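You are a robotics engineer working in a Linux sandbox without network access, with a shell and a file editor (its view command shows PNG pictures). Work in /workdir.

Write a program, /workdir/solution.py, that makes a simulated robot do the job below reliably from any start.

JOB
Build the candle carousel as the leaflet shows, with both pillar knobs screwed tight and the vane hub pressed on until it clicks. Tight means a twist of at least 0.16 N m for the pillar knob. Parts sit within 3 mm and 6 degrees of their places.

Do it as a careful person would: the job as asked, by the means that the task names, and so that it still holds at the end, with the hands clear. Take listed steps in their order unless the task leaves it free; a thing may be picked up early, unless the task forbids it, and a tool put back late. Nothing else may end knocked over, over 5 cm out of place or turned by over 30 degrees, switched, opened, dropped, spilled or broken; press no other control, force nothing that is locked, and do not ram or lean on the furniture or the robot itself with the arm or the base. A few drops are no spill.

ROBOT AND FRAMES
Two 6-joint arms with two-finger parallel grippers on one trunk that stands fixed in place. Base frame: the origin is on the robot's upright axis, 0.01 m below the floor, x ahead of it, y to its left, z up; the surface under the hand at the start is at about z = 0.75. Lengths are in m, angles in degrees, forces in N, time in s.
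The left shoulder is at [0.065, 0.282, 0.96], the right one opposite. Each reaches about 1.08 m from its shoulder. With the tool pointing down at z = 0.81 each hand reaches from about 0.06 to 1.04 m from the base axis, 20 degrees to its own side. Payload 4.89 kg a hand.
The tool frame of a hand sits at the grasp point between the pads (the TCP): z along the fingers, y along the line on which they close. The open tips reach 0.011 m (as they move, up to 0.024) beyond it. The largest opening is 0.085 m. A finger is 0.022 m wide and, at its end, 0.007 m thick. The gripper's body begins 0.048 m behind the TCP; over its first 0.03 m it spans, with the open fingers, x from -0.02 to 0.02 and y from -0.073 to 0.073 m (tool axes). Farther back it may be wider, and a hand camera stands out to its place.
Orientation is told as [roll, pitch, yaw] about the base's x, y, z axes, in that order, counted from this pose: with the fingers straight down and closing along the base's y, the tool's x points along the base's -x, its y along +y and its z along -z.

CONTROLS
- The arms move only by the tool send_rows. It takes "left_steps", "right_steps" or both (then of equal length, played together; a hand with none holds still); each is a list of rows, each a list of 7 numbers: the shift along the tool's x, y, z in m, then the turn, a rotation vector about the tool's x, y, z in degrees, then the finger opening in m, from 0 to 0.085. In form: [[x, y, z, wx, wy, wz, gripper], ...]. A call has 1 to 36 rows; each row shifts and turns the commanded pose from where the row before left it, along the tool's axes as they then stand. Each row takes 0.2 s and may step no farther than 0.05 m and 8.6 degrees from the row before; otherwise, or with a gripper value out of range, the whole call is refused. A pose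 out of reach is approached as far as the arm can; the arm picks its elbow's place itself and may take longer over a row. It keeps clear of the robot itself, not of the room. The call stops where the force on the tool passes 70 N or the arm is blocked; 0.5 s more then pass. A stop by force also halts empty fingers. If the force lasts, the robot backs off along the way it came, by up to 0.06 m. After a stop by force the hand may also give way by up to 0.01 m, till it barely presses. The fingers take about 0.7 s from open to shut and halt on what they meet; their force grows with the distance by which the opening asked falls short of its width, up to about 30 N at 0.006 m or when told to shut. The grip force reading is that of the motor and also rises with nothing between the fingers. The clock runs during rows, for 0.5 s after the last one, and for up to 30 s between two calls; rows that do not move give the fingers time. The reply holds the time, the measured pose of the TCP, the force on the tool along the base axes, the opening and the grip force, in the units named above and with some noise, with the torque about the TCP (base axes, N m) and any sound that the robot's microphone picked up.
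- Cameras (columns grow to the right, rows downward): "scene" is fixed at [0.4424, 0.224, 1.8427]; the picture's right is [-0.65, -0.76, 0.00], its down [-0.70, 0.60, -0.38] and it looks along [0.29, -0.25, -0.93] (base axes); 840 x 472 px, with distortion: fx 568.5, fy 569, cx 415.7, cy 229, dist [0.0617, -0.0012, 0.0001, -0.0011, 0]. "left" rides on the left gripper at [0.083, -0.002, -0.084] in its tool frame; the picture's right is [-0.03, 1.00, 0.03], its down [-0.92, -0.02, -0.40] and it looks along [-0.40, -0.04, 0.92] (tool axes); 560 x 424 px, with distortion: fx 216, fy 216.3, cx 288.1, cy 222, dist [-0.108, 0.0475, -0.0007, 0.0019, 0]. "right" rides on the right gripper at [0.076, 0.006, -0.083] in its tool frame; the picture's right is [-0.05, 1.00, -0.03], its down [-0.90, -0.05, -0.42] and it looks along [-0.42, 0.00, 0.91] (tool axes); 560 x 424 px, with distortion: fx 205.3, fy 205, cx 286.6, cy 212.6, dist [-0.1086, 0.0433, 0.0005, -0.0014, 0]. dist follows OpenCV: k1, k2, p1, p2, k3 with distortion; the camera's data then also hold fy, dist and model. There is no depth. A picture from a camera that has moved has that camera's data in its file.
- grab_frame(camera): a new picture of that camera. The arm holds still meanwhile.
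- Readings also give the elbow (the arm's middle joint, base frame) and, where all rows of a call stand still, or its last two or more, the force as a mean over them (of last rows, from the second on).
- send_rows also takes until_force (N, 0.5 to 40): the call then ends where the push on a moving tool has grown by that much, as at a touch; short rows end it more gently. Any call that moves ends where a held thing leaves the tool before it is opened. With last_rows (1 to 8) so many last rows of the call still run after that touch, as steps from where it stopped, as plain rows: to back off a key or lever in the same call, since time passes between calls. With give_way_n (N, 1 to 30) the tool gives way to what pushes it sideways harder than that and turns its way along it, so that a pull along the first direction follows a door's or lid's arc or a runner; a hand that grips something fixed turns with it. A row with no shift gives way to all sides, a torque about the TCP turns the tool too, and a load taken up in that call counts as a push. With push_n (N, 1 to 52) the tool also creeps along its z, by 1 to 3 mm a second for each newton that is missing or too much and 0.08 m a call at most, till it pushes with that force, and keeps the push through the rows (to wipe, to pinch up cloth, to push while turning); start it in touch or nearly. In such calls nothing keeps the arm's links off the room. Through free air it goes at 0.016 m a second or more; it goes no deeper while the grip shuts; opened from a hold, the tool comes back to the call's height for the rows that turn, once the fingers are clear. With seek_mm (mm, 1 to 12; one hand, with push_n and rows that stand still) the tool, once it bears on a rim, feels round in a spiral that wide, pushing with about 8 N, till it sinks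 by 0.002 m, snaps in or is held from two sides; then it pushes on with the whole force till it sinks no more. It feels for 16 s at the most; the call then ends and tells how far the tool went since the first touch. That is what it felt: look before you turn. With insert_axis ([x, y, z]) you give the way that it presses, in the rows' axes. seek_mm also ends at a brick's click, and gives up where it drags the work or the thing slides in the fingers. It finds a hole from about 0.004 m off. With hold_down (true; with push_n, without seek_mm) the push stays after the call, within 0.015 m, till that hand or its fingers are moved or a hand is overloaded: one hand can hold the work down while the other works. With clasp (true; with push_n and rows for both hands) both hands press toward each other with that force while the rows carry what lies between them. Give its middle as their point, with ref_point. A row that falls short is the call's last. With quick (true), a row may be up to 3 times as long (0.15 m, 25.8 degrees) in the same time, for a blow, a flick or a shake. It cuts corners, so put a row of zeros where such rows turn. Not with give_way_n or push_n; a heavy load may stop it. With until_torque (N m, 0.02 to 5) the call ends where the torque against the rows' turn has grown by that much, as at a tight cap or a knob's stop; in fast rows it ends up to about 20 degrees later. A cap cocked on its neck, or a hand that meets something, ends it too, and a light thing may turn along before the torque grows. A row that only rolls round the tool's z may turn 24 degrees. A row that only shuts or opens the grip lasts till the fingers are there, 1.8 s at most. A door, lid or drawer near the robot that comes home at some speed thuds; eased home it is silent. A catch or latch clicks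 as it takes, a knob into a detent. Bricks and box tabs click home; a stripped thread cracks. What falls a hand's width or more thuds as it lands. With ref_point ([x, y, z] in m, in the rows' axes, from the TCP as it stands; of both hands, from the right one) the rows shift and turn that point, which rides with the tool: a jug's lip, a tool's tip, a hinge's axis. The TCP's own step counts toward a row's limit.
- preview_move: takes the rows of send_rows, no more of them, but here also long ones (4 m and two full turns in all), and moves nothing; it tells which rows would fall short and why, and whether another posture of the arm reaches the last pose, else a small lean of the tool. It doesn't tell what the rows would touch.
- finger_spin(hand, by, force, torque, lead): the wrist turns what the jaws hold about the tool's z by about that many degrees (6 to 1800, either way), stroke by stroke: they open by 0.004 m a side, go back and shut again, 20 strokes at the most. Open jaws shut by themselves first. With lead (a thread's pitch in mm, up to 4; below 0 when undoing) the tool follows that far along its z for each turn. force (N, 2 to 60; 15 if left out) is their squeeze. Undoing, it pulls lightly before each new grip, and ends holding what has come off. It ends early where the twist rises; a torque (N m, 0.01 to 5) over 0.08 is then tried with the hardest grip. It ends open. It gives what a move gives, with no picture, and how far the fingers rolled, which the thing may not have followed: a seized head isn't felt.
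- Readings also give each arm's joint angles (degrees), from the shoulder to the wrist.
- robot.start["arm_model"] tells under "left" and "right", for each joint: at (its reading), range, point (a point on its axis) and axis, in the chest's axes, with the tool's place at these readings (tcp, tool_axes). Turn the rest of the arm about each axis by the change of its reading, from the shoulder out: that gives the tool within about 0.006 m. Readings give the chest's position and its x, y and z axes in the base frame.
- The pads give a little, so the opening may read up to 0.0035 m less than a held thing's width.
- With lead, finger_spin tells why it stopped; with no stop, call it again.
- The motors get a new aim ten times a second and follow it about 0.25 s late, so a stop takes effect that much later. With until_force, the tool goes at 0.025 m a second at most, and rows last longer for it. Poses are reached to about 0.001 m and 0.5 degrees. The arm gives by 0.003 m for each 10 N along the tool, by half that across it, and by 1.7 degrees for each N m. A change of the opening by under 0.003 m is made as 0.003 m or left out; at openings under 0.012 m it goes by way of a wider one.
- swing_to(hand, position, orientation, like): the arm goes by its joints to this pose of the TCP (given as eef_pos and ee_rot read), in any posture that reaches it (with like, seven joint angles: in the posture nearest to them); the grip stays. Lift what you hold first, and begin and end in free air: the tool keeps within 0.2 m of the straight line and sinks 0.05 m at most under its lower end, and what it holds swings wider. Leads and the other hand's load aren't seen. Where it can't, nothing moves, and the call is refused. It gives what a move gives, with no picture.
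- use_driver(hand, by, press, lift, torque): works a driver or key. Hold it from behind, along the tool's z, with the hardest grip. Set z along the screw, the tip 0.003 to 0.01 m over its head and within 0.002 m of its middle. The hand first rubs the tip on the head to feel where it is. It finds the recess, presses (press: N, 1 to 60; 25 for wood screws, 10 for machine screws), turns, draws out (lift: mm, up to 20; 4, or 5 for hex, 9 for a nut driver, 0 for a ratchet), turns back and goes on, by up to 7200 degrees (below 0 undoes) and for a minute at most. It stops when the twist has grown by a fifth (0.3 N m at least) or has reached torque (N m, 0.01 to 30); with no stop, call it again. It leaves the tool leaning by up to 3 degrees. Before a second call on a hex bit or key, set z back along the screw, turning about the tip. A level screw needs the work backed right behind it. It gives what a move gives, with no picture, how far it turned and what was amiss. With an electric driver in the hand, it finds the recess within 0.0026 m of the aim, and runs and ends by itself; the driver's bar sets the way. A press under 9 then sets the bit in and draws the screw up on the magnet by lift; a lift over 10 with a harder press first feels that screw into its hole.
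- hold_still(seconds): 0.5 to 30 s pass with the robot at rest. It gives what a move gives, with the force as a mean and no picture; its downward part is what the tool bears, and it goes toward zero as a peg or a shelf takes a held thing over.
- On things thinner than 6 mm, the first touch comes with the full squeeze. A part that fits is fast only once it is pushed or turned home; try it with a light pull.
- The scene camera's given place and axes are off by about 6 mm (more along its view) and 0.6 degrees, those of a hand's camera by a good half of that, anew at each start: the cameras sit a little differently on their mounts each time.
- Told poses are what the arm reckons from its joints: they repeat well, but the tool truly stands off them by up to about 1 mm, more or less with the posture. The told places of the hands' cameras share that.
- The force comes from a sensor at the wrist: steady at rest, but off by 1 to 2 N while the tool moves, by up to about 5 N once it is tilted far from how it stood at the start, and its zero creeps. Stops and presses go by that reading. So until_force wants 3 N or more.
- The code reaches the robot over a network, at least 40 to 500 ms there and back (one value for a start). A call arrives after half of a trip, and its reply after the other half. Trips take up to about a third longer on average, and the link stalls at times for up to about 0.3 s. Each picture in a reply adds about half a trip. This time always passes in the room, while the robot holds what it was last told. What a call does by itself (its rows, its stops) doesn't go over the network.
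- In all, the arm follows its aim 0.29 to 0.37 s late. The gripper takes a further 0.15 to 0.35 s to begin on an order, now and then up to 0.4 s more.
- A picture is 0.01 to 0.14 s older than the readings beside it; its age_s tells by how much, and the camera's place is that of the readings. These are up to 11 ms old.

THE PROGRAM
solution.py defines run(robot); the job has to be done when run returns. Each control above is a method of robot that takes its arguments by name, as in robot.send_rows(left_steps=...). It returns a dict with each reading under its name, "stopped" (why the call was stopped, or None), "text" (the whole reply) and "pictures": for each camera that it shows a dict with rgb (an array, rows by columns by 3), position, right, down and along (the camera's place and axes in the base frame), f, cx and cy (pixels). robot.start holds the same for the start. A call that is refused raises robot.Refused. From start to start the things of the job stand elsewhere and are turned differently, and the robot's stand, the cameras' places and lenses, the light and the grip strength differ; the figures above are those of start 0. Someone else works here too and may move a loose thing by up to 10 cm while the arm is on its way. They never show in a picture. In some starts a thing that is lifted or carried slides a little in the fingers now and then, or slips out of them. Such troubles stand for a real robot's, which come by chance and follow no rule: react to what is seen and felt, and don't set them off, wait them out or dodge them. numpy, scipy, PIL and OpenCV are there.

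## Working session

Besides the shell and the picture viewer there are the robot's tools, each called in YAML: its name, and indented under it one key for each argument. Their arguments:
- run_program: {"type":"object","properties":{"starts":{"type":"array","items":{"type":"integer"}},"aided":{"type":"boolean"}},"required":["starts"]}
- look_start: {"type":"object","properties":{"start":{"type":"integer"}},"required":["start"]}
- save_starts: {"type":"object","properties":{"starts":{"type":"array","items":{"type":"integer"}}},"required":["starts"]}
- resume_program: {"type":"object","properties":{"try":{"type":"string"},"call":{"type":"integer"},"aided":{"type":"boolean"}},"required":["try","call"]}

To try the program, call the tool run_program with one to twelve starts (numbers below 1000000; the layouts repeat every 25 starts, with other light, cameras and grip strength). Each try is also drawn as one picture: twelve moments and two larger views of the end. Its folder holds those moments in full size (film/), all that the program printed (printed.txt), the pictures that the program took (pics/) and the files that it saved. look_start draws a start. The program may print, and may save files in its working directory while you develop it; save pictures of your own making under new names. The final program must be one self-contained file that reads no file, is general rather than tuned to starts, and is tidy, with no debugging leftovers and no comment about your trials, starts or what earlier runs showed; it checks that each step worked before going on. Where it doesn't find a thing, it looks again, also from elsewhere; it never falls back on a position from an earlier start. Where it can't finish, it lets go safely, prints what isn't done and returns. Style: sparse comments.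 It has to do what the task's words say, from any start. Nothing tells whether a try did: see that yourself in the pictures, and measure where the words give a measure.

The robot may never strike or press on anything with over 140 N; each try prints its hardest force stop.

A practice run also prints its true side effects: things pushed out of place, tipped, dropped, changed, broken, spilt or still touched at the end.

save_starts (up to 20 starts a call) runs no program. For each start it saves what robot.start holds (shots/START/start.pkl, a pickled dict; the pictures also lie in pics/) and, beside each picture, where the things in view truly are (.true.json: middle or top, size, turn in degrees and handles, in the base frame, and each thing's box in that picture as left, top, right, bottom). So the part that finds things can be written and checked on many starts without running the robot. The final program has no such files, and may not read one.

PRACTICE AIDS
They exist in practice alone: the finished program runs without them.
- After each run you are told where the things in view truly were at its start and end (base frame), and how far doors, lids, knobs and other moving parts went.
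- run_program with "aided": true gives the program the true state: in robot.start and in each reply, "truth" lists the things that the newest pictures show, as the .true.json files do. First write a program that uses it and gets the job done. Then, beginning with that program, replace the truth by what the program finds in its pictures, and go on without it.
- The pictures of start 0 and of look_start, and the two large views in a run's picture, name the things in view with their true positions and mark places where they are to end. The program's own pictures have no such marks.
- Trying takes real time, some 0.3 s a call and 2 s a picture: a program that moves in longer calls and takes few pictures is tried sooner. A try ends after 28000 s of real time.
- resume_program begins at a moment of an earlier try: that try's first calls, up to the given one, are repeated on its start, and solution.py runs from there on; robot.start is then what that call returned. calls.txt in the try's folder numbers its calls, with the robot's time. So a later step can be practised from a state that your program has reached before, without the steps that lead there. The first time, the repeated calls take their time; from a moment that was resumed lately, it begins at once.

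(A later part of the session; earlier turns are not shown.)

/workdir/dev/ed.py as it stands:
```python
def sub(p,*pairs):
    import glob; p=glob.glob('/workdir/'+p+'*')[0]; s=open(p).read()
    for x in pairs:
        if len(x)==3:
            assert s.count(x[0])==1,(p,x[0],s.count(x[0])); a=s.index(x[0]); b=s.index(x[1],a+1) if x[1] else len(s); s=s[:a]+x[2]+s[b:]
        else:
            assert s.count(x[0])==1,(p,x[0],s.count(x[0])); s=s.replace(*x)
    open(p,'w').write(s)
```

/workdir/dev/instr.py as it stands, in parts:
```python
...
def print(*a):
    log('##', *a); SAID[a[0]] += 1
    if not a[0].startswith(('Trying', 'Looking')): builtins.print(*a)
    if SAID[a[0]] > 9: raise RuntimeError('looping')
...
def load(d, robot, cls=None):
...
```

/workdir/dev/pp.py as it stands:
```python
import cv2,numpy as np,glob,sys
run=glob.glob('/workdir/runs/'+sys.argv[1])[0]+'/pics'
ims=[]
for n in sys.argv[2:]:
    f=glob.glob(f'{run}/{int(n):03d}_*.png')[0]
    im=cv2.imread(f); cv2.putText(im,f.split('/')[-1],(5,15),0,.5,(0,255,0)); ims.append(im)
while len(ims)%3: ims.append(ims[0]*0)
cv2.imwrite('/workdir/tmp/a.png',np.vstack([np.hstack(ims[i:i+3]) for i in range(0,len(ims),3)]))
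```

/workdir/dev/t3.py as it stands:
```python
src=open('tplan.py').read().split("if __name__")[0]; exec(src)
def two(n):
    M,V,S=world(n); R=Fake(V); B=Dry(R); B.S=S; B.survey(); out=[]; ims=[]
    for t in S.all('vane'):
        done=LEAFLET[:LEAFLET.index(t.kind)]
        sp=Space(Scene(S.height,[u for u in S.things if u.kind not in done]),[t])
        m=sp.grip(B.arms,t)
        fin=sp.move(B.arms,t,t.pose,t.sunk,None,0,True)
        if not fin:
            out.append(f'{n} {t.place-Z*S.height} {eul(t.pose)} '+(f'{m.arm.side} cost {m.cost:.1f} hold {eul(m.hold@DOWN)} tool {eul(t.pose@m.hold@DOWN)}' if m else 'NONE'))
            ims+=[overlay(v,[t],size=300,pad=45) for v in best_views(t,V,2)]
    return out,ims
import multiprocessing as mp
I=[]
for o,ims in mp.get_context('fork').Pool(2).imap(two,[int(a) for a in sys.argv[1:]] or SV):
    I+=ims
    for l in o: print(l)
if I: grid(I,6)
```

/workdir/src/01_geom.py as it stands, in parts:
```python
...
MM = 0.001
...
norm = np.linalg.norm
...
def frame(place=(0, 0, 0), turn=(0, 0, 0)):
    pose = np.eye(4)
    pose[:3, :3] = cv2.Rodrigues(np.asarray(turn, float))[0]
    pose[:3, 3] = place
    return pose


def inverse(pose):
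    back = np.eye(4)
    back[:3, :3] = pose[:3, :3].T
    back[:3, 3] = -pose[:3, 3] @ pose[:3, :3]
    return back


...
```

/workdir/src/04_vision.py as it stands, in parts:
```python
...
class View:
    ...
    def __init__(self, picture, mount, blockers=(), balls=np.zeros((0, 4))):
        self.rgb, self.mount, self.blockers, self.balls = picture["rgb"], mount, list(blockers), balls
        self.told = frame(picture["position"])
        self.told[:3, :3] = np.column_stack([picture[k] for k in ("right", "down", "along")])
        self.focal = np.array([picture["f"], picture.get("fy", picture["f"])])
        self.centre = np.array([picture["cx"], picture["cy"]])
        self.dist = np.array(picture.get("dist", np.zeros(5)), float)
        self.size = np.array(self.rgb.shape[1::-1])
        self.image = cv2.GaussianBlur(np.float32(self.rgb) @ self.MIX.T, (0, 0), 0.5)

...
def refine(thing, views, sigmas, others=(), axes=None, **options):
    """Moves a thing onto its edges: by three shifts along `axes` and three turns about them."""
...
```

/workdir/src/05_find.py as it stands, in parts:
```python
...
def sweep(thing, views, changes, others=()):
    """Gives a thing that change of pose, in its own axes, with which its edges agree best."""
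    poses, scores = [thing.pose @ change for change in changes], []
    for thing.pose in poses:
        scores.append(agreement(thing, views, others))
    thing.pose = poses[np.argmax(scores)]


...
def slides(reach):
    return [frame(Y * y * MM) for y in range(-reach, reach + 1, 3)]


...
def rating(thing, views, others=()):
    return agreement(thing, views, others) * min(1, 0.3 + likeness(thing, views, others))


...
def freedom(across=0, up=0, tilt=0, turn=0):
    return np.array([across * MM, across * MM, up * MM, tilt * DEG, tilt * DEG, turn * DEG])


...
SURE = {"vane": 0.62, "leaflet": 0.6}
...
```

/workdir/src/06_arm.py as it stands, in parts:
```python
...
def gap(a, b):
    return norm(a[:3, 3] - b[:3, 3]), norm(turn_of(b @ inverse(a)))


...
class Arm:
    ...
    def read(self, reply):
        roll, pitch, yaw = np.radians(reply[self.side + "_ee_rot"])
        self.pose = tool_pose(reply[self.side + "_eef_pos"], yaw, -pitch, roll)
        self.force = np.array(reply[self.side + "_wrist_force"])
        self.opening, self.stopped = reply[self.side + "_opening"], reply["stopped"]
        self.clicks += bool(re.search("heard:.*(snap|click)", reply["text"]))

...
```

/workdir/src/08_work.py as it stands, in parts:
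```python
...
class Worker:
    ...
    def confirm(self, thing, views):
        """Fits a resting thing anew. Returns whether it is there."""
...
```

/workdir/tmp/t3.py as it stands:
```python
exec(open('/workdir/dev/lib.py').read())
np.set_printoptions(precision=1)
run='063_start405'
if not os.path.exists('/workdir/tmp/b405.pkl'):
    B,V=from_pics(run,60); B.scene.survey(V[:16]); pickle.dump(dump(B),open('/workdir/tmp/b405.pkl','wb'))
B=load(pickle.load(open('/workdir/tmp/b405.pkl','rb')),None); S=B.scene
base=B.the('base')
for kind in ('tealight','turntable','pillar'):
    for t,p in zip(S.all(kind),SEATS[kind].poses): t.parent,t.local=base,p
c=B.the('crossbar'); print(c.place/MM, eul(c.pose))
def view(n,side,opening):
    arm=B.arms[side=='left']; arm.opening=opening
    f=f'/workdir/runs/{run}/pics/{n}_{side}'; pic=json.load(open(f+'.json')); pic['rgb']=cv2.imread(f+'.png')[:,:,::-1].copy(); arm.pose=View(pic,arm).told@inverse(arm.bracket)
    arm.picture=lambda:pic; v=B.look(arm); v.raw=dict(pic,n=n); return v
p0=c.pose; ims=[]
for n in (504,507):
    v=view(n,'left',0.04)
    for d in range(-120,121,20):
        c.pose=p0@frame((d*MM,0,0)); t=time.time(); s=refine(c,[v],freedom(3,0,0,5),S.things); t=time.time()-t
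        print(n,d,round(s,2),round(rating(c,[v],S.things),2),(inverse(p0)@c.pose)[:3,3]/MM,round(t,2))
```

```bash
cd /workdir && python3 - <<'E'
import sys; sys.path.insert(0,'dev')
from ed import sub
sub('src/05',('''def slides(reach):
    return [frame(Y * y * MM) for y in range(-reach, reach + 1, 3)]''','''def slides(reach, way=Y):
    return [frame(way * length * MM) for length in range(-reach, reach + 1, 3)]'''))
sub('src/08',('''        if refine(thing, views, freedom(3, 0, 0, turn), things) > 0.6:
            return True
        if rating(thing, views, things) > 0.55 * SURE.get(thing.kind, 0.48):
            return True
        thing.pose = before
        return False
''','''        score = refine(thing, views, freedom(3, 0, 0, turn), things)
        fitted, there = thing.pose, score > 0.6 or rating(thing, views, things) > 0.55 * SURE.get(thing.kind, 0.48)
        if there and thing.kind == "crossbar":
            # Its long edges still fit when it has been pushed lengthwise.
            sweep(thing, views, slides(105, X), things)
            better = refine(thing, views, freedom(3, 0, 0, turn), things) > score + 0.1
            there = not better or gap(fitted, thing.pose)[0] < 4 * MM
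        thing.pose = fitted if there else before
        return there
'''))
E
cat > tmp/t4.py <<'E'
s=open('/workdir/tmp/t3.py').read(); exec(s[:s.index('p0=c.pose')])
p0=c.pose
v=view(504,'left',0.04); B.confirm(c,[v]); p1=c.pose
print([(d,int(setattr(c,'pose',p1@frame((d*MM,0,0))) or B.confirm(c,[v])),round(float((inverse(p1)@c.pose)[0,3]/MM),1)) for d in (-100,-80,-60,-30,-20,-15,-10,-7,-5,-3,0,3,5,7,10,15,20,30,60,80,100)])
v=view(507,'left',0.04); c.pose=p1; t=time.time(); print(B.confirm(c,[v]),time.time()-t)
c.pose=p1@frame((-.05,-.006,0)); sweep(c,[v],slides(60,X),S.things); print(refine(c,[v],freedom(3,0,0,5),S.things)); p1=c.pose; print((inverse(p0)@p1)[:3,3]/MM)
print([(d,int(setattr(c,'pose',p1@frame((d*MM,0,0))) or B.confirm(c,[v])),round(float((inverse(p1)@c.pose)[0,3]/MM),1)) for d in (-100,-80,-60,-30,-20,-15,-10,-7,-5,-3,0,3,5,7,10,15,20,30,60,80,100)])
E
python3 tmp/t4.py
```

```text
[643.7  63.  745.3] [ 0.   0.  96.8]
[(-100, 0, -100.0), (-80, 0, -80.0), (-60, 0, -60.0), (-30, 0, -30.0), (-20, 0, -20.0), (-15, 0, -15.0), (-10, 0, -10.0), (-7, 0, -7.0), (-5, 1, -0.0), (-3, 1, -0.0), (0, 1, -0.0), (3, 1, 0.0), (5, 1, 0.0), (7, 0, 7.0), (10, 0, 10.0), (15, 0, 15.0), (20, 0, 20.0), (30, 0, 30.0), (60, 0, 60.0), (80, 0, 80.0), (100, 0, 100.0)]
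False 0.14484643936157227
0.8882832432866498
[-69.   -5.8   0. ]
[(-100, 0, -100.0), (-80, 0, -80.0), (-60, 0, -60.0), (-30, 0, -30.0), (-20, 0, -20.0), (-15, 0, -15.0), (-10, 0, -10.0), (-7, 0, -7.0), (-5, 0, -5.0), (-3, 1, -0.0), (0, 1, 0.0), (3, 1, 0.0), (5, 0, 5.0), (7, 0, 7.0), (10, 0, 10.0), (15, 0, 15.0), (20, 0, 20.0), (30, 0, 30.0), (60, 0, 60.0), (80, 0, 80.0), (100, 0, 100.0)]
```

```bash
cd /workdir && cat src/*.py > solution.py && cp solution.py bak/solution_v4.py && python3 dev/lint.py && python3 -c "import ast;ast.parse(open('solution.py').read())" && df -h /workdir | tail -1
```

```text
unused def run
2186 lines
/dev/vda        252G   13G   69G  16% /
```

run_program:
  starts: [405,406,407,408,409,410]

```text
start 405: the program ran to its end; ended at 1970 s after 888 calls; force stops 0; side effects: none; picture: runs/064_start405/film.png
truly, at the start (base frame, m): carousel base middle [0.82, 0.018, 0.823], turned -87.0 degrees; turntable middle [0.873, -0.384, 0.824], turned 23.0 degrees; snowman middle [0.962, 0.022, 0.775], turned -172.0 degrees; fir tree middle [0.982, -0.08, 0.775], turned 160.0 degrees; fir tree middle [0.686, -0.364, 0.775], turned 82.0 degrees; pillar middle [0.963, -0.161, 0.813], turned 129.0 degrees; pillar middle [0.926, -0.224, 0.813], turned -69.0 degrees; crossbar middle [0.644, 0.063, 0.751], turned 97.0 degrees; vane middle [0.717, 0.411, 0.752], turned 81.0 degrees; vane middle [0.619, 0.385, 0.754], turned -161.0 degrees; vane middle [0.598, 0.217, 0.752], turned 85.0 degrees; vane middle [0.996, 0.401, 0.752], turned -81.0 degrees; vane middle [0.849, 0.278, 0.767], turned 14.0 degrees; vane middle [0.866, 0.208, 0.767], turned 14.0 degrees; cream tealight middle [0.717, -0.271, 0.753], turned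 46.0 degrees; cream tealight middle [0.807, -0.254, 0.753], turned 180.0 degrees
truly, at the end (base frame, m): carousel base middle [0.794, 0.004, 0.823], turned -58.0 degrees; turntable middle [0.794, 0.004, 0.846], turned -96.0 degrees; snowman middle [0.767, 0.007, 0.827], turned -122.0 degrees; fir tree middle [0.81, 0.026, 0.828], turned 64.0 degrees; fir tree middle [0.805, -0.021, 0.827], turned -165.0 degrees; pillar middle [0.834, -0.059, 0.823], turned -154.0 degrees; pillar middle [0.754, 0.067, 0.823], turned -95.0 degrees; crossbar middle [0.794, 0.004, 0.885], turned 122.0 degrees; vane middle [0.849, 0.039, 0.928], turned 32.0 degrees; vane middle [0.734, 0.035, 0.927], turned 152.0 degrees; vane middle [0.736, -0.032, 0.927], turned -148.0 degrees; vane middle [0.795, -0.063, 0.927], turned -88.0 degrees; vane middle [0.852, -0.028, 0.928], turned -28.0 degrees; vane middle [0.79, 0.07, 0.928], turned 92.0 degrees; cream tealight middle [0.81, 0.077, 0.775], turned 124.0 degrees; cream tealight middle [0.72, 0.02, 0.775], turned -178.0 degrees
Trying again: something has been moved.
Looking for the snowman.
Trying again: something has been moved.
Looking for the knob.
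Looking for the vane.
The carousel is built.

start 406: the program ran to its end; ended at 1677 s after 864 calls; force stops 0; side effects: none; picture: runs/064_start406/film.png
truly, at the start (base frame, m): carousel base middle [0.839, 0.102, 0.817], turned -5.0 degrees; turntable middle [0.964, -0.263, 0.818], turned -119.0 degrees; snowman middle [0.998, -0.112, 0.769], turned -165.0 degrees; fir tree middle [0.873, -0.352, 0.769], turned 44.0 degrees; fir tree middle [0.715, -0.321, 0.769], turned 84.0 degrees; pillar middle [0.868, -0.09, 0.807], turned 60.0 degrees; pillar middle [0.894, -0.127, 0.807], turned -49.0 degrees; crossbar middle [0.687, 0.109, 0.745], turned 83.0 degrees; vane middle [0.679, 0.532, 0.745], turned -10.0 degrees; vane middle [0.738, 0.313, 0.761], turned -6.0 degrees; vane middle [0.73, 0.242, 0.761], turned -6.0 degrees; vane middle [0.786, 0.477, 0.745], turned 87.0 degrees; vane middle [0.942, 0.314, 0.745], turned 87.0 degrees; vane middle [0.915, 0.449, 0.745], turned 75.0 degrees; cream tealight middle [0.646, -0.032, 0.747], turned -58.0 degrees; cream tealight middle [0.607, 0.086, 0.747], turned -151.0 degrees
truly, at the end (base frame, m): carousel base middle [0.769, 0.049, 0.817], turned -44.0 degrees; turntable middle [0.768, 0.05, 0.84], turned 167.0 degrees; snowman middle [0.743, 0.042, 0.821], turned -179.0 degrees; fir tree middle [0.788, 0.031, 0.821], turned -180.0 degrees; fir tree middle [0.774, 0.076, 0.821], turned -20.0 degrees; pillar middle [0.715, 0.1, 0.817], turned 57.0 degrees; pillar middle [0.823, -0.002, 0.817], turned 39.0 degrees; crossbar middle [0.769, 0.05, 0.879], turned -44.0 degrees; vane middle [0.727, -0.002, 0.921], turned -128.0 degrees; vane middle [0.792, -0.012, 0.921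], turned -68.0 degrees; vane middle [0.808, 0.103, 0.921], turned 52.0 degrees; vane middle [0.833, 0.041, 0.921], turned -8.0 degrees; vane middle [0.701, 0.059, 0.92], turned 172.0 degrees; vane middle [0.742, 0.112, 0.92], turned 112.0 degrees; cream tealight middle [0.766, 0.124, 0.769], turned -72.0 degrees; cream tealight middle [0.771, -0.026, 0.769], turned -149.0 degrees
Trying again: something has been moved.
Looking for the crossbar.
Looking for the vane.
The carousel is built.

start 407: the program ran to its end; ended at 1755 s after 827 calls; force stops 0; side effects: none; picture: runs/064_start407/film.png
truly, at the start (base frame, m): carousel base middle [0.857, -0.326, 0.828], turned 174.0 degrees; turntable middle [0.857, -0.644, 0.829], turned -27.0 degrees; snowman middle [0.577, -0.419, 0.78], turned -158.0 degrees; fir tree middle [0.639, -0.378, 0.78], turned -12.0 degrees; fir tree middle [0.671, -0.672, 0.78], turned 17.0 degrees; pillar middle [0.763, -0.464, 0.818], turned 59.0 degrees; pillar middle [0.761, -0.504, 0.818], turned -7.0 degrees; crossbar middle [0.605, -0.207, 0.756], turned 104.0 degrees; vane middle [0.805, 0.158, 0.756], turned 179.0 degrees; vane middle [0.701, -0.255, 0.756], turned -95.0 degrees; vane middle [0.756, 0.037, 0.756], turned 71.0 degrees; vane middle [1.016, 0.026, 0.756], turned -104.0 degrees; vane middle [0.855, -0.172, 0.756], turned 148.0 degrees; vane middle [0.953, -0.118, 0.756], turned -29.0 degrees; cream tealight middle [0.571, -0.496, 0.758], turned 166.0 degrees; cream tealight middle [0.576, -0.334, 0.758], turned -106.0 degrees
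truly, at the end (base frame, m): carousel base middle [0.852, -0.313, 0.828], turned 179.0 degrees; turntable middle [0.853, -0.313, 0.851], turned -160.0 degrees; snowman middle [0.835, -0.333, 0.832], turned -93.0 degrees; fir tree middle [0.843, -0.288, 0.832], turned -82.0 degrees; fir tree middle [0.878, -0.318, 0.831], turned 170.0 degrees; pillar middle [0.778, -0.311, 0.828], turned 147.0 degrees; pillar middle [0.926, -0.314, 0.828], turned -56.0 degrees; crossbar middle [0.852, -0.313, 0.89], turned 179.0 degrees; vane middle [0.787, -0.319, 0.932], turned -175.0 degrees; vane middle [0.892, -0.367, 0.931], turned -55.0 degrees; vane middle [0.881, -0.253, 0.931], turned 65.0 degrees; vane middle [0.815, -0.259, 0.932], turned 125.0 degrees; vane middle [0.826, -0.373, 0.932], turned -115.0 degrees; vane middle [0.92, -0.307, 0.931], turned 5.0 degrees; cream tealight middle [0.797, -0.366, 0.78], turned -165.0 degrees; cream tealight middle [0.8, -0.259, 0.78], turned -93.0 degrees
The carousel is built.

start 408: the program ran to its end; ended at 1871 s after 820 calls; force stops 0; side effects: none; picture: runs/064_start408/film.png
truly, at the start (base frame, m): carousel base middle [0.845, 0.046, 0.825], turned 2.0 degrees; turntable middle [0.986, -0.173, 0.826], turned 91.0 degrees; snowman middle [0.684, 0.057, 0.777], turned 27.0 degrees; fir tree middle [0.833, -0.145, 0.777], turned -146.0 degrees; fir tree middle [0.681, -0.217, 0.777], turned -127.0 degrees; pillar middle [1.053, -0.048, 0.815], turned 169.0 degrees; pillar middle [1.081, -0.112, 0.815], turned -180.0 degrees; crossbar middle [0.646, -0.028, 0.753], turned -66.0 degrees; vane middle [0.578, 0.285, 0.754], turned -87.0 degrees; vane middle [0.688, 0.469, 0.754], turned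 154.0 degrees; vane middle [0.693, 0.184, 0.769], turned 16.0 degrees; vane middle [0.853, 0.45, 0.754], turned 77.0 degrees; vane middle [0.705, 0.318, 0.754], turned 56.0 degrees; vane middle [0.867, 0.227, 0.769], turned 15.0 degrees; cream tealight middle [0.73, -0.275, 0.755], turned 32.0 degrees; cream tealight middle [0.859, -0.225, 0.755], turned -13.0 degrees
truly, at the end (base frame, m): carousel base middle [0.79, 0.018, 0.825], turned -49.0 degrees; turntable middle [0.789, 0.018, 0.848], turned 80.0 degrees; snowman middle [0.772, -0.003, 0.829], turned 62.0 degrees; fir tree middle [0.816, 0.014, 0.829], turned 54.0 degrees; fir tree middle [0.78, 0.044, 0.829], turned 162.0 degrees; pillar middle [0.741, 0.074, 0.825], turned 152.0 degrees; pillar middle [0.838, -0.037, 0.825], turned -163.0 degrees; crossbar middle [0.789, 0.018, 0.887], turned -49.0 degrees; vane middle [0.722, 0.022, 0.928], turned 176.0 degrees; vane middle [0.825, 0.073, 0.929], turned 56.0 degrees; vane middle [0.759, 0.078, 0.929], turned 116.0 degrees; vane middle [0.817, -0.042, 0.929], turned -64.0 degrees; vane middle [0.854, 0.013, 0.93], turned -4.0 degrees; vane middle [0.751, -0.037, 0.928], turned -124.0 degrees; cream tealight middle [0.784, -0.057, 0.777], turned 14.0 degrees; cream tealight middle [0.714, 0.023, 0.777], turned -2.0 degrees
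The carousel is built.

start 409: the program ran to its end; ended at 1833 s after 822 calls; force stops 0; side effects: none; picture: runs/064_start409/film.png
truly, at the start (base frame, m): carousel base middle [0.816, -0.031, 0.812], turned -106.0 degrees; turntable middle [1.02, -0.319, 0.813], turned -20.0 degrees; snowman middle [0.599, -0.262, 0.764], turned 114.0 degrees; fir tree middle [0.844, -0.279, 0.764], turned 146.0 degrees; fir tree middle [0.619, -0.425, 0.764], turned 37.0 degrees; pillar middle [0.924, -0.237, 0.802], turned 50.0 degrees; pillar middle [0.903, -0.277, 0.802], turned 77.0 degrees; crossbar middle [0.67, -0.158, 0.74], turned 84.0 degrees; vane middle [0.688, 0.301, 0.756], turned 4.0 degrees; vane middle [0.599, 0.128, 0.741], turned -96.0 degrees; vane middle [0.726, 0.191, 0.741], turned 69.0 degrees; vane middle [0.891, 0.392, 0.741], turned -48.0 degrees; vane middle [0.632, 0.356, 0.741], turned 172.0 degrees; vane middle [0.722, 0.423, 0.741], turned 77.0 degrees; cream tealight middle [0.634, -0.351, 0.742], turned -90.0 degrees; cream tealight middle [0.683, -0.481, 0.742], turned 163.0 degrees
truly, at the end (base frame, m): carousel base middle [0.798, 0.008, 0.812], turned -54.0 degrees; turntable middle [0.797, 0.009, 0.835], turned 168.0 degrees; snowman middle [0.773, 0.0, 0.816], turned 132.0 degrees; fir tree middle [0.804, 0.035, 0.816], turned 28.0 degrees; fir tree middle [0.818, -0.009, 0.816], turned -170.0 degrees; pillar middle [0.842, -0.052, 0.812], turned 132.0 degrees; pillar middle [0.755, 0.069, 0.812], turned 68.0 degrees; crossbar middle [0.798, 0.009, 0.874], turned 126.0 degrees; vane middle [0.85, 0.048, 0.917], turned 36.0 degrees; vane middle [0.803, -0.057, 0.916], turned -84.0 degrees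; vane middle [0.735, 0.036, 0.915], turned 156.0 degrees; vane middle [0.742, -0.03, 0.915], turned -144.0 degrees; vane middle [0.789, 0.075, 0.916], turned 96.0 degrees; vane middle [0.857, -0.018, 0.917], turned -24.0 degrees; cream tealight middle [0.81, 0.083, 0.764], turned 13.0 degrees; cream tealight middle [0.873, -0.003, 0.764], turned 123.0 degrees
Trying again: something has been moved.
Looking for the tealight.
The carousel is built.

start 410: the program ran to its end; ended at 1667 s after 810 calls; force stops 0; side effects: none; picture: runs/064_start410/film.png
truly, at the start (base frame, m): carousel base middle [0.866, -0.24, 0.814], turned -101.0 degrees; turntable middle [0.804, -0.565, 0.827], turned 37.0 degrees; snowman middle [0.753, -0.463, 0.766], turned -63.0 degrees; fir tree middle [0.715, -0.573, 0.766], turned 142.0 degrees; fir tree middle [0.804, -0.068, 0.766], turned 158.0 degrees; pillar middle [0.845, -0.426, 0.804], turned 135.0 degrees; pillar middle [0.845, -0.489, 0.804], turned -28.0 degrees; crossbar middle [0.693, -0.179, 0.742], turned 86.0 degrees; vane middle [0.822, 0.118, 0.743], turned -121.0 degrees; vane middle [0.764, 0.23, 0.743], turned -127.0 degrees; vane middle [0.764, -0.01, 0.758], turned -9.0 degrees; vane middle [1.035, 0.133, 0.743], turned -98.0 degrees; vane middle [0.934, 0.0, 0.758], turned 17.0 degrees; vane middle [0.955, -0.069, 0.758], turned 17.0 degrees; cream tealight middle [0.64, -0.196, 0.744], turned 173.0 degrees; cream tealight middle [0.691, -0.365, 0.744], turned -175.0 degrees
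truly, at the end (base frame, m): carousel base middle [0.865, -0.238, 0.814], turned -101.0 degrees; turntable middle [0.865, -0.239, 0.837], turned -65.0 degrees; snowman middle [0.841, -0.25, 0.818], turned -22.0 degrees; fir tree middle [0.887, -0.254, 0.818], turned -45.0 degrees; fir tree middle [0.868, -0.212, 0.818], turned -28.0 degrees; pillar middle [0.879, -0.166, 0.814], turned 152.0 degrees; pillar middle [0.851, -0.311, 0.814], turned 18.0 degrees; crossbar middle [0.865, -0.238, 0.876], turned 79.0 degrees; vane middle [0.865, -0.306, 0.917], turned -90.0 degrees; vane middle [0.808, -0.272, 0.918], turned -150.0 degrees; vane middle [0.808, -0.206, 0.919], turned 150.0 degrees; vane middle [0.866, -0.173, 0.918], turned 90.0 degrees; vane middle [0.923, -0.206, 0.918], turned 30.0 degrees; vane middle [0.923, -0.273, 0.917], turned -30.0 degrees; cream tealight middle [0.907, -0.301, 0.766], turned 117.0 degrees; cream tealight middle [0.802, -0.28, 0.766], turned -142.0 degrees
Looking for the vane.
The carousel is built.
```

```bash
cd /workdir && cat > dev/ends.py <<'E'
import cv2,numpy as np,glob,sys,json,re
# ends.py runprefix "start:x,y,z" ... : close-ups of the finished carousel from the last pictures
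def proj(d,p):
    v=np.array(p)-d['position']; c=np.array([v@d['right'],v@d['down'],v@d['along']])
    if c[2]<0.05: return None,None
    uv,_=cv2.projectPoints(c[None],np.zeros(3),np.zeros(3),np.array([[d['f'],0,d['cx']],[0,d.get('fy',d['f']),d['cy']],[0,0,1.]]),np.array(d['dist'],float))
    return uv.ravel(),np.linalg.norm(c)
rows=[]
for a in sys.argv[2:]:
    s,p=a.split(':'); p=np.array(eval(p))+[0,0,.03]
    fs=sorted(glob.glob(f'/workdir/runs/{sys.argv[1]}_start{s}/pics/*.json'),key=lambda f:int(f.split('/')[-1].split('_')[0]))[-4:]
    ims=[]
    for f in fs:
        d=json.load(open(f)); uv,r=proj(d,p); im=cv2.imread(f[:-4]+'png')
        k=330/(0.30*d['f']/r); M=np.array([[k,0,165-k*uv[0]],[0,k,165-k*uv[1]]])
        im=cv2.warpAffine(im,M,(330,330),flags=cv2.INTER_CUBIC)
        if d['down'][2]>0: im=im[::-1,::-1].copy()
        cv2.putText(im,s,(3,13),0,.5,(0,255,0)); ims.append((abs((p-d['position'])[2])/r+(r<.17),im))
    ims.sort(key=lambda x:x[0]); rows+= [i for _,i in ims[:2]]
while len(rows)%4: rows.append(rows[0]*0)
cv2.imwrite('/workdir/tmp/a.png',np.vstack([np.hstack(rows[i:i+4]) for i in range(0,len(rows),4)]))
E
python3 dev/ends.py 064 405:.794,.004,.823 406:.769,.049,.817 407:.852,-.313,.828 408:.79,.018,.825 409:.798,.008,.812 410:.865,-.238,.814; for r in runs/064_*; do echo $r $(grep -c finger_spin $r/calls.txt); done
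```

```text
runs/064_start405 6
runs/064_start406 6
runs/064_start407 6
runs/064_start408 6
runs/064_start409 6
runs/064_start410 6
```

View /workdir/tmp/a.png

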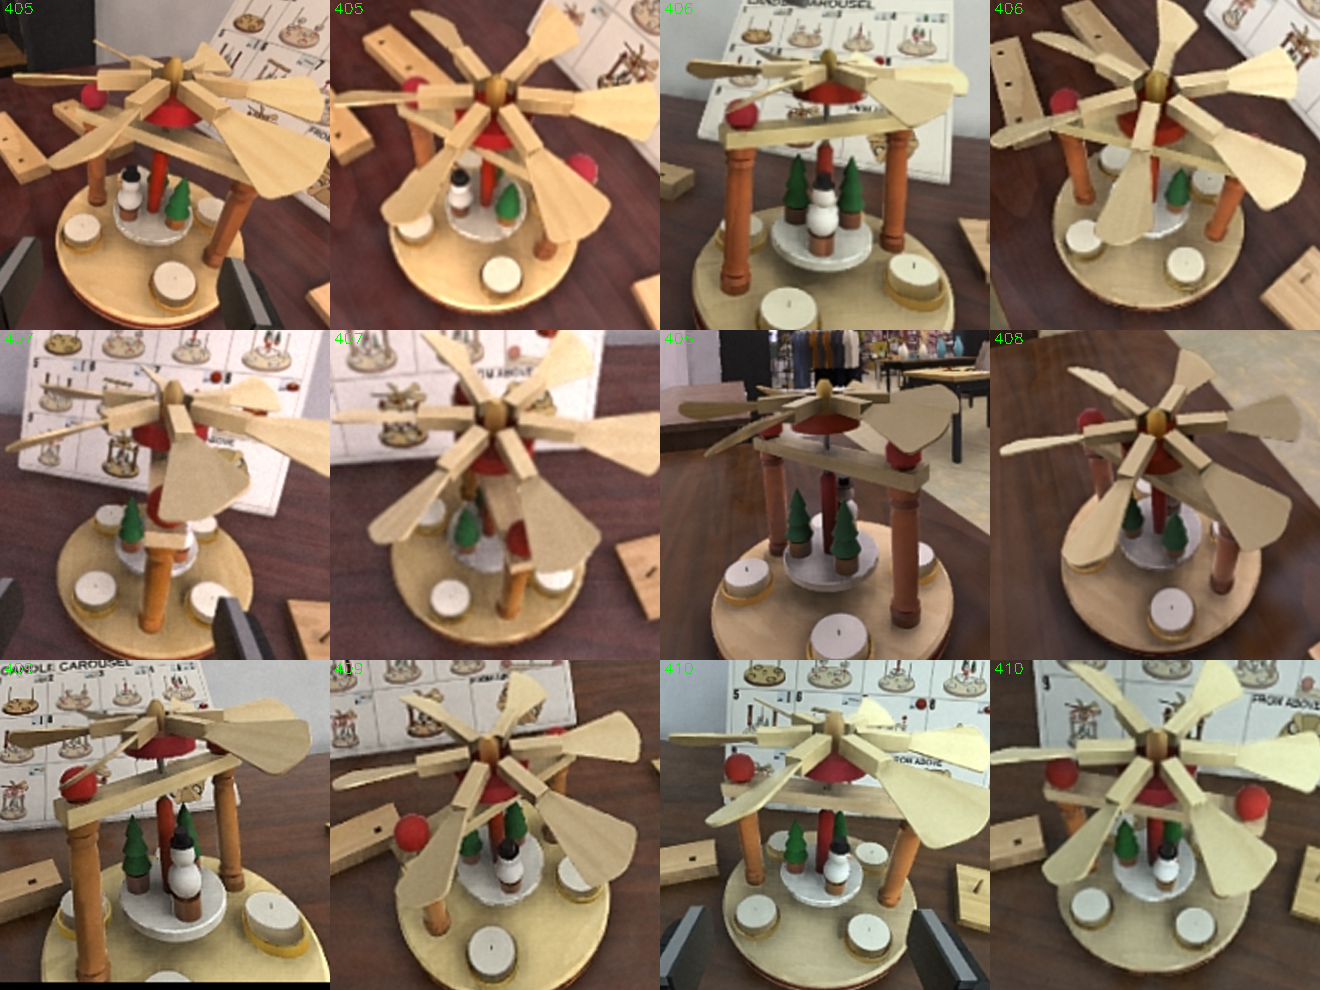

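run_program:
  starts: [411,412,413,414,415,416]

```text
start 411: the program ran to its end; ended at 594 s after 346 calls; force stops 0; side effects: none; picture: runs/065_start411/film.png
truly, at the start (base frame, m): carousel base middle [0.762, -0.055, 0.811], turned -96.0 degrees; turntable middle [0.927, -0.517, 0.812], turned -154.0 degrees; snowman middle [0.592, -0.498, 0.763], turned 117.0 degrees; fir tree middle [0.889, -0.241, 0.763], turned -12.0 degrees; fir tree middle [0.633, -0.534, 0.763], turned -112.0 degrees; pillar middle [0.877, -0.293, 0.801], turned -178.0 degrees; pillar middle [0.882, -0.342, 0.801], turned 21.0 degrees; crossbar middle [0.628, -0.095, 0.739], turned 98.0 degrees; vane middle [0.596, 0.254, 0.738], turned -60.0 degrees; vane middle [0.607, 0.08, 0.74], turned -106.0 degrees; vane middle [0.755, 0.187, 0.74], turned -91.0 degrees; vane middle [0.974, 0.203, 0.74], turned -98.0 degrees; vane middle [0.725, 0.354, 0.74], turned 178.0 degrees; vane middle [0.944, 0.027, 0.74], turned 89.0 degrees; cream tealight middle [0.809, -0.229, 0.741], turned 46.0 degrees; cream tealight middle [0.742, -0.259, 0.741], turned -48.0 degrees
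truly, at the end (base frame, m): carousel base middle [0.76, -0.055, 0.811], turned -97.0 degrees; turntable middle [0.763, -0.053, 0.834], turned 97.0 degrees; snowman middle [0.77, -0.004, 0.767], turned 112.0 degrees; fir tree middle [0.789, -0.05, 0.814], turned -112.0 degrees; fir tree middle [0.697, 0.072, 0.744], turned -45.0 degrees; pillar middle [0.877, -0.293, 0.801], turned -178.0 degrees; pillar middle [0.882, -0.342, 0.801], turned 21.0 degrees; crossbar middle [0.628, -0.095, 0.739], turned 98.0 degrees; vane middle [0.596, 0.254, 0.738], turned -60.0 degrees; vane middle [0.607, 0.08, 0.74], turned -106.0 degrees; vane middle [0.755, 0.187, 0.74], turned -91.0 degrees; vane middle [0.974, 0.203, 0.74], turned -98.0 degrees; vane middle [0.725, 0.354, 0.74], turned 178.0 degrees; vane middle [0.944, 0.027, 0.74], turned 89.0 degrees; cream tealight middle [0.819, -0.008, 0.764], turned 68.0 degrees; cream tealight middle [0.701, -0.102, 0.764], turned -24.0 degrees
Trying again: the snowman could not be lined up.
Trying again: the snowman could not be lined up.
Trying again: the snowman could not be lined up.
Stopped, as there is no way to lay the snowman down. Not done: snowman, pillar, crossbar, knob, hub, vane.

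start 412: the program ran to its end; ended at 1688 s after 857 calls; force stops 0; side effects: none; picture: runs/065_start412/film.png
truly, at the start (base frame, m): carousel base middle [0.823, -0.115, 0.811], turned -74.0 degrees; turntable middle [0.865, -0.513, 0.812], turned -12.0 degrees; snowman middle [0.756, -0.496, 0.763], turned -62.0 degrees; fir tree middle [1.026, -0.023, 0.763], turned -8.0 degrees; fir tree middle [0.634, -0.508, 0.763], turned -100.0 degrees; pillar middle [0.868, -0.278, 0.801], turned -127.0 degrees; pillar middle [0.868, -0.322, 0.801], turned -38.0 degrees; crossbar middle [0.637, -0.161, 0.739], turned 81.0 degrees; vane middle [0.733, 0.089, 0.74], turned 70.0 degrees; vane middle [0.618, 0.112, 0.744], turned -87.0 degrees; vane middle [0.817, 0.34, 0.74], turned 178.0 degrees; vane middle [0.98, 0.282, 0.74], turned 130.0 degrees; vane middle [0.867, 0.113, 0.755], turned -17.0 degrees; vane middle [0.845, 0.044, 0.755], turned -17.0 degrees; cream tealight middle [0.647, -0.322, 0.741], turned 70.0 degrees; cream tealight middle [0.741, -0.285, 0.741], turned 121.0 degrees
truly, at the end (base frame, m): carousel base middle [0.823, -0.114, 0.811], turned -75.0 degrees; turntable middle [0.823, -0.113, 0.834], turned -174.0 degrees; snowman middle [0.796, -0.111, 0.815], turned -69.0 degrees; fir tree middle [0.821, -0.086, 0.815], turned -17.0 degrees; fir tree middle [0.848, -0.124, 0.815], turned 85.0 degrees; pillar middle [0.804, -0.042, 0.811], turned -127.0 degrees; pillar middle [0.842, -0.185, 0.811], turned 23.0 degrees; crossbar middle [0.823, -0.114, 0.873], turned -76.0 degrees; vane middle [0.789, -0.17, 0.916], turned -121.0 degrees; vane middle [0.858, -0.055, 0.914], turned 59.0 degrees; vane middle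 [0.757, -0.112, 0.915], turned 179.0 degrees; vane middle [0.791, -0.054, 0.915], turned 119.0 degrees; vane middle [0.856, -0.171, 0.916], turned -61.0 degrees; vane middle [0.89, -0.114, 0.915], turned -1.0 degrees; cream tealight middle [0.862, -0.049, 0.763], turned 115.0 degrees; cream tealight middle [0.888, -0.152, 0.763], turned 106.0 degrees
Trying again: the snowman could not be lined up.
Looking for the vane.
The carousel is built.

start 413: the program ran to its end; ended at 1526 s after 813 calls; force stops 0; side effects: none; picture: runs/065_start413/film.png
truly, at the start (base frame, m): carousel base middle [0.842, -0.155, 0.821], turned -90.0 degrees; turntable middle [0.755, -0.61, 0.822], turned -65.0 degrees; snowman middle [0.999, -0.482, 0.773], turned -170.0 degrees; fir tree middle [0.732, -0.43, 0.773], turned 45.0 degrees; fir tree middle [0.69, -0.299, 0.773], turned 54.0 degrees; pillar middle [0.877, -0.352, 0.811], turned 55.0 degrees; pillar middle [0.913, -0.382, 0.811], turned 40.0 degrees; crossbar middle [0.64, -0.117, 0.749], turned -91.0 degrees; vane middle [0.792, 0.241, 0.749], turned -17.0 degrees; vane middle [0.764, 0.023, 0.749], turned -72.0 degrees; vane middle [0.66, 0.21, 0.749], turned 57.0 degrees; vane middle [0.941, 0.261, 0.749], turned 33.0 degrees; vane middle [0.894, 0.086, 0.765], turned 1.0 degrees; vane middle [0.923, -0.024, 0.749], turned 17.0 degrees; cream tealight middle [0.635, -0.368, 0.751], turned 4.0 degrees; cream tealight middle [0.623, -0.551, 0.751], turned 25.0 degrees
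truly, at the end (base frame, m): carousel base middle [0.841, -0.154, 0.821], turned -89.0 degrees; turntable middle [0.841, -0.153, 0.844], turned -11.0 degrees; snowman middle [0.836, -0.18, 0.825], turned -77.0 degrees; fir tree middle [0.821, -0.135, 0.825], turned 56.0 degrees; pillar middle [0.843, -0.228, 0.821], turned 99.0 degrees; pillar middle [0.84, -0.08, 0.821], turned 39.0 degrees; crossbar middle [0.841, -0.154, 0.883], turned -89.0 degrees; vane middle [0.892, -0.196, 0.925], turned -40.0 degrees; vane middle [0.778, -0.175, 0.925], turned -160.0 degrees; vane middle [0.853, -0.087, 0.924], turned 80.0 degrees; vane middle [0.829, -0.218, 0.925], turned -100.0 degrees; vane middle [0.904, -0.13, 0.925], turned 20.0 degrees; vane middle [0.79, -0.11, 0.924], turned 140.0 degrees; cream tealight middle [0.896, -0.206, 0.773], turned -70.0 degrees; cream tealight middle [0.893, -0.099, 0.773], turned 72.0 degrees; cream tealight middle [0.789, -0.208, 0.773], turned -157.0 degrees
Trying again: the fingers met something beside the vane.
Looking for the vane.
The carousel is built.

start 414: the program ran to its end; ended at 1560 s after 808 calls; force stops 0; side effects: none; picture: runs/065_start414/film.png
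truly, at the start (base frame, m): carousel base middle [0.831, -0.042, 0.828], turned -109.0 degrees; turntable middle [0.884, -0.435, 0.841], turned -18.0 degrees; snowman middle [0.725, -0.346, 0.78], turned -45.0 degrees; fir tree middle [0.976, -0.182, 0.78], turned -177.0 degrees; fir tree middle [0.671, -0.456, 0.78], turned -126.0 degrees; pillar middle [0.926, -0.287, 0.818], turned -66.0 degrees; pillar middle [0.903, -0.322, 0.818], turned 146.0 degrees; crossbar middle [0.636, -0.055, 0.756], turned 80.0 degrees; vane middle [0.703, 0.398, 0.756], turned 145.0 degrees; vane middle [0.679, 0.188, 0.771], turned 4.0 degrees; vane middle [0.724, 0.119, 0.756], turned -97.0 degrees; vane middle [0.975, 0.369, 0.756], turned 45.0 degrees; vane middle [0.947, 0.245, 0.756], turned -8.0 degrees; vane middle [0.945, 0.167, 0.756], turned -15.0 degrees; cream tealight middle [0.675, -0.392, 0.758], turned -68.0 degrees; cream tealight middle [0.822, -0.261, 0.758], turned 167.0 degrees
truly, at the end (base frame, m): carousel base middle [0.822, -0.044, 0.828], turned -56.0 degrees; turntable middle [0.822, -0.044, 0.851], turned -75.0 degrees; snowman middle [0.796, -0.051, 0.832], turned -31.0 degrees; fir tree middle [0.829, -0.018, 0.831], turned 79.0 degrees; fir tree middle [0.841, -0.063, 0.832], turned 25.0 degrees; pillar middle [0.781, 0.017, 0.828], turned -47.0 degrees; pillar middle [0.863, -0.106, 0.828], turned -134.0 degrees; crossbar middle [0.821, -0.044, 0.89], turned 123.0 degrees; vane middle [0.766, -0.08, 0.932], turned -146.0 degrees; vane middle [0.817, 0.023, 0.931], turned 94.0 degrees; vane middle [0.826, -0.109, 0.932], turned -86.0 degrees; vane middle [0.762, -0.014, 0.931], turned 154.0 degrees; vane middle [0.877, -0.006, 0.931],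 turned 34.0 degrees; vane middle [0.882, -0.072, 0.932], turned -26.0 degrees; cream tealight middle [0.896, -0.059, 0.78], turned 25.0 degrees; cream tealight middle [0.747, -0.03, 0.78], turned 171.0 degrees
Trying again: something has been moved.
Looking for the tealight.
The carousel is built.

start 415: the program ran to its end; ended at 1869 s after 818 calls; force stops 0; side effects: none; picture: runs/065_start415/film.png
truly, at the start (base frame, m): carousel base middle [0.881, -0.149, 0.81], turned 176.0 degrees; turntable middle [0.935, -0.598, 0.811], turned 131.0 degrees; snowman middle [0.627, -0.183, 0.762], turned -155.0 degrees; fir tree middle [0.702, -0.445, 0.762], turned 102.0 degrees; fir tree middle [0.729, -0.575, 0.762], turned 33.0 degrees; pillar middle [0.93, -0.376, 0.8], turned 171.0 degrees; pillar middle [0.912, -0.426, 0.8], turned -58.0 degrees; crossbar middle [0.717, -0.106, 0.738], turned -95.0 degrees; vane middle [0.763, 0.197, 0.754], turned -17.0 degrees; vane middle [0.715, 0.354, 0.738], turned -165.0 degrees; vane middle [0.721, 0.059, 0.754], turned -17.0 degrees; vane middle [0.835, 0.275, 0.738], turned 40.0 degrees; vane middle [0.926, 0.114, 0.738], turned 89.0 degrees; vane middle [0.87, 0.004, 0.754], turned -13.0 degrees; cream tealight middle [0.832, -0.414, 0.74], turned 161.0 degrees; cream tealight middle [0.678, -0.232, 0.74], turned -55.0 degrees
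truly, at the end (base frame, m): carousel base middle [0.875, -0.181, 0.81], turned 108.0 degrees; turntable middle [0.875, -0.182, 0.833], turned -29.0 degrees; snowman middle [0.862, -0.158, 0.814], turned 128.0 degrees; fir tree middle [0.862, -0.206, 0.814], turned 121.0 degrees; pillar middle [0.898, -0.252, 0.81], turned -114.0 degrees; pillar middle [0.852, -0.111, 0.81], turned -110.0 degrees; crossbar middle [0.875, -0.182, 0.872], turned 108.0 degrees; vane middle [0.881, -0.249, 0.913], turned -85.0 degrees; vane middle [0.816, -0.154, 0.914], turned 155.0 degrees; vane middle [0.821, -0.22, 0.914], turned -146.0 degrees; vane middle [0.931, -0.145, 0.914], turned 35.0 degrees; vane middle [0.87, -0.116, 0.914], turned 95.0 degrees; vane middle [0.936, -0.211, 0.913], turned -26.0 degrees; cream tealight middle [0.943, -0.216, 0.762], turned -121.0 degrees; cream tealight middle [0.841, -0.249, 0.762], turned -7.0 degrees; cream tealight middle [0.911, -0.114, 0.762], turned 125.0 degrees
Trying again: the tealight could not be lined up.
The carousel is built.

start 416: the program ran to its end; ended at 1868 s after 782 calls; force stops 0; side effects: none; picture: runs/065_start416/film.png
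truly, at the start (base frame, m): carousel base middle [0.849, -0.145, 0.812], turned -100.0 degrees; turntable middle [1.006, -0.564, 0.813], turned -91.0 degrees; snowman middle [0.653, -0.45, 0.764], turned 128.0 degrees; fir tree middle [0.766, -0.291, 0.764], turned -53.0 degrees; fir tree middle [0.881, -0.317, 0.764], turned 112.0 degrees; pillar middle [0.862, -0.376, 0.802], turned -150.0 degrees; pillar middle [0.88, -0.42, 0.802], turned 166.0 degrees; crossbar middle [0.695, -0.146, 0.74], turned -106.0 degrees; vane middle [0.673, 0.158, 0.741], turned 75.0 degrees; vane middle [0.788, 0.04, 0.741], turned -75.0 degrees; vane middle [0.848, 0.312, 0.741], turned 126.0 degrees; vane middle [0.995, 0.103, 0.741], turned 171.0 degrees; vane middle [0.983, 0.033, 0.741], turned 177.0 degrees; vane middle [1.085, 0.268, 0.741], turned 32.0 degrees; cream tealight middle [0.805, -0.344, 0.742], turned -69.0 degrees; cream tealight middle [0.755, -0.44, 0.742], turned 24.0 degrees
truly, at the end (base frame, m): carousel base middle [0.847, -0.146, 0.812], turned -103.0 degrees; turntable middle [0.846, -0.146, 0.835], turned 35.0 degrees; snowman middle [0.839, -0.121, 0.816], turned 67.0 degrees; fir tree middle [0.861, -0.168, 0.816], turned 56.0 degrees; fir tree middle [0.819, -0.148, 0.816], turned -134.0 degrees; pillar middle [0.831, -0.218, 0.812], turned -81.0 degrees; pillar middle [0.862, -0.073, 0.812], turned 153.0 degrees; crossbar middle [0.847, -0.146, 0.874], turned -103.0 degrees; vane middle [0.904, -0.178, 0.917], turned -28.0 degrees; vane middle [0.789, -0.181, 0.915], turned -148.0 degrees; vane middle [0.843, -0.08, 0.917], turned 92.0 degrees; vane middle [0.787, -0.115, 0.916], turned 152.0 degrees; vane middle [0.902, -0.111, 0.917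], turned 32.0 degrees; vane middle [0.847, -0.213, 0.916], turned -88.0 degrees; cream tealight middle [0.783, -0.186, 0.764], turned 23.0 degrees; cream tealight middle [0.887, -0.209, 0.764], turned 11.0 degrees
The carousel is built.
```

View /workdir/runs/065_start411/film.png

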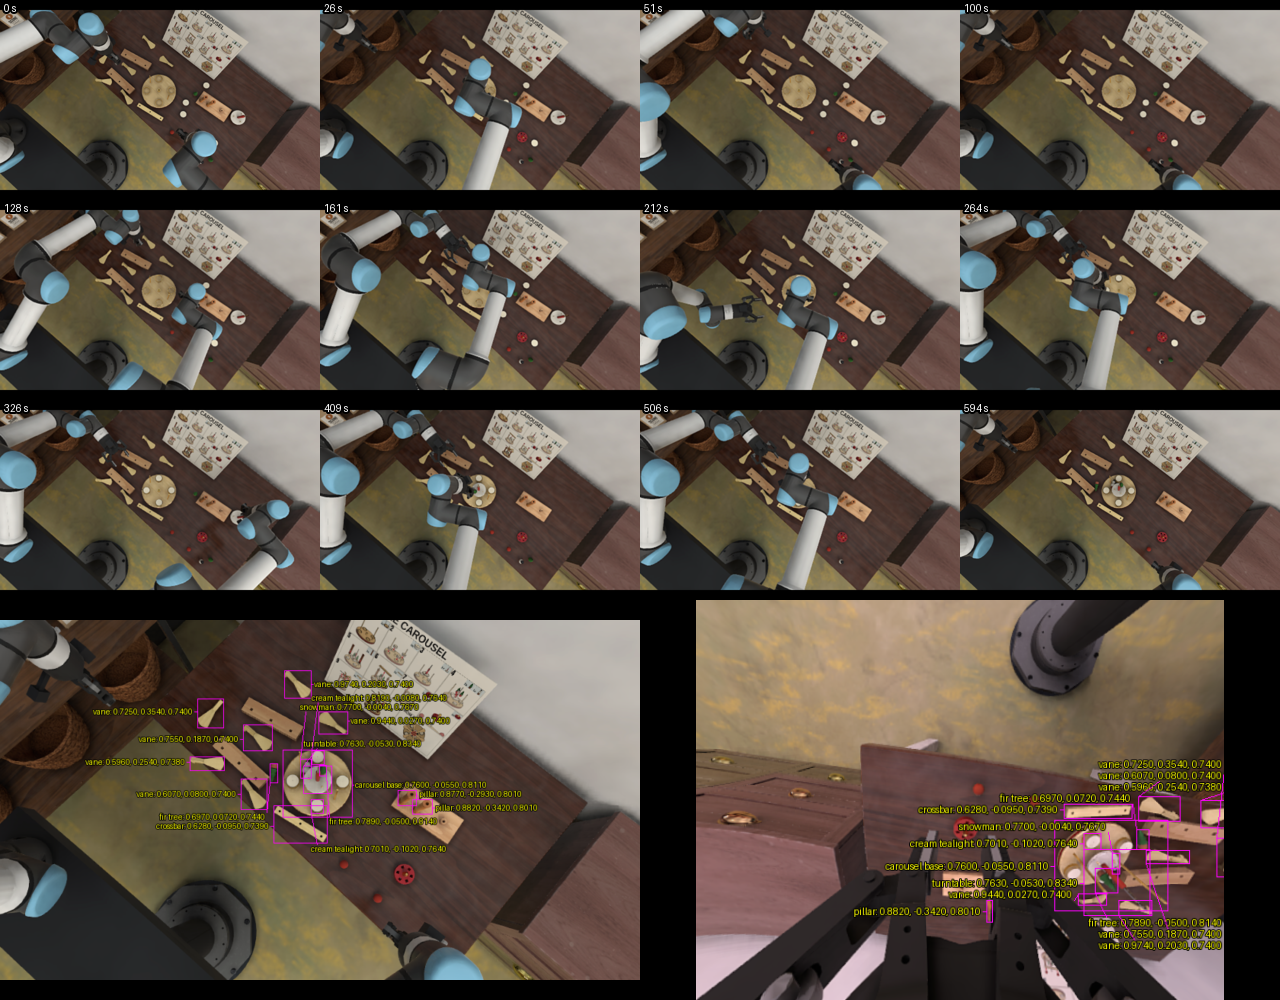

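```bash
cd /workdir; ls runs/065_start411/pics/*.png | sed 's/.*\///; s/.png//' | sort -n | tail -52 | tr '\n' ' '; tail -110 runs/065_start411/calls.txt | awk '{printf "%s:%s:%s ", $1,$2,substr($4,1,1)}'
```

```text
143_right 146_right 161_right 162_left 166_right 167_left 175_right 176_left 182_right 185_right 197_right 199_left 201_right 202_left 210_right 211_left 217_right 220_right 232_right 233_left 238_right 239_left 247_right 248_left 254_right 257_right 266_right 267_left 273_right 274_left 282_right 283_left 289_right 295_right 301_right 304_right 317_right 318_left 321_right 322_left 331_right 332_left 337_right 344_right 349_right 352_right 364_right 365_left 372_right 373_left 379_right 380_left 237:387.3:g 238:387.6:g 239:389.3:s 240:390.4:s 241:391.4:s 242:392.5:s 243:395.7:s 244:397.4:s 245:399.2:s 246:399.4:g 247:399.7:g 248:409.2:s 249:410.5:s 250:414.0:s 251:415.0:s 252:415.2:g 253:417.5:s 254:419.3:s 255:423.3:s 256:424.9:s 257:426.2:s 258:426.4:g 259:429.2:s 260:430.9:s 261:435.1:s 262:437.0:s 263:437.2:g 264:438.4:s 265:440.8:s 266:441.0:g 267:442.2:s 268:443.8:s 269:444.9:s 270:445.9:s 271:447.0:s 272:448.6:s 273:450.2:s 274:452.4:s 275:456.3:s 276:458.1:s 277:459.3:s 278:459.5:g 279:459.8:g 280:461.9:s 281:462.9:s 282:463.2:g 283:463.4:g 284:472.5:s 285:473.6:s 286:474.6:s 287:475.7:s 288:478.9:s 289:480.5:s 290:482.6:s 291:482.8:g 292:483.1:g 293:488.4:s 294:490.3:s 295:493.4:s 296:494.6:s 297:494.8:g 298:497.1:s 299:498.9:s 300:503.4:s 301:505.0:s 302:506.3:s 303:506.5:g 304:508.2:s 305:509.9:s 306:513.7:s 307:515.5:s 308:515.7:g 309:516.9:s 310:519.4:s 311:519.6:g 312:520.8:s 313:522.4:s 314:523.5:s 315:524.5:s 316:525.6:s 317:527.2:s 318:528.8:s 319:530.8:s 320:534.6:s 321:536.1:s 322:536.3:g 323:536.6:g 324:538.9:s 325:540.8:s 326:542.6:s 327:544.5:s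 328:550.1:s 329:551.4:s 330:551.6:g 331:551.9:g 332:561.1:s 333:562.7:s 334:563.7:s 335:565.2:s 336:565.5:g 337:565.8:g 338:575.1:s 339:578.4:s 340:580.0:s 341:582.1:s 342:583.4:s 343:587.5:s 344:591.4:s 345:592.4:s 346:593.5:s 
```

```bash
cd /workdir && python3 dev/pp.py 065_start411 332 337 344 364 365 372 373 379 380
```

```text
(no output)
```

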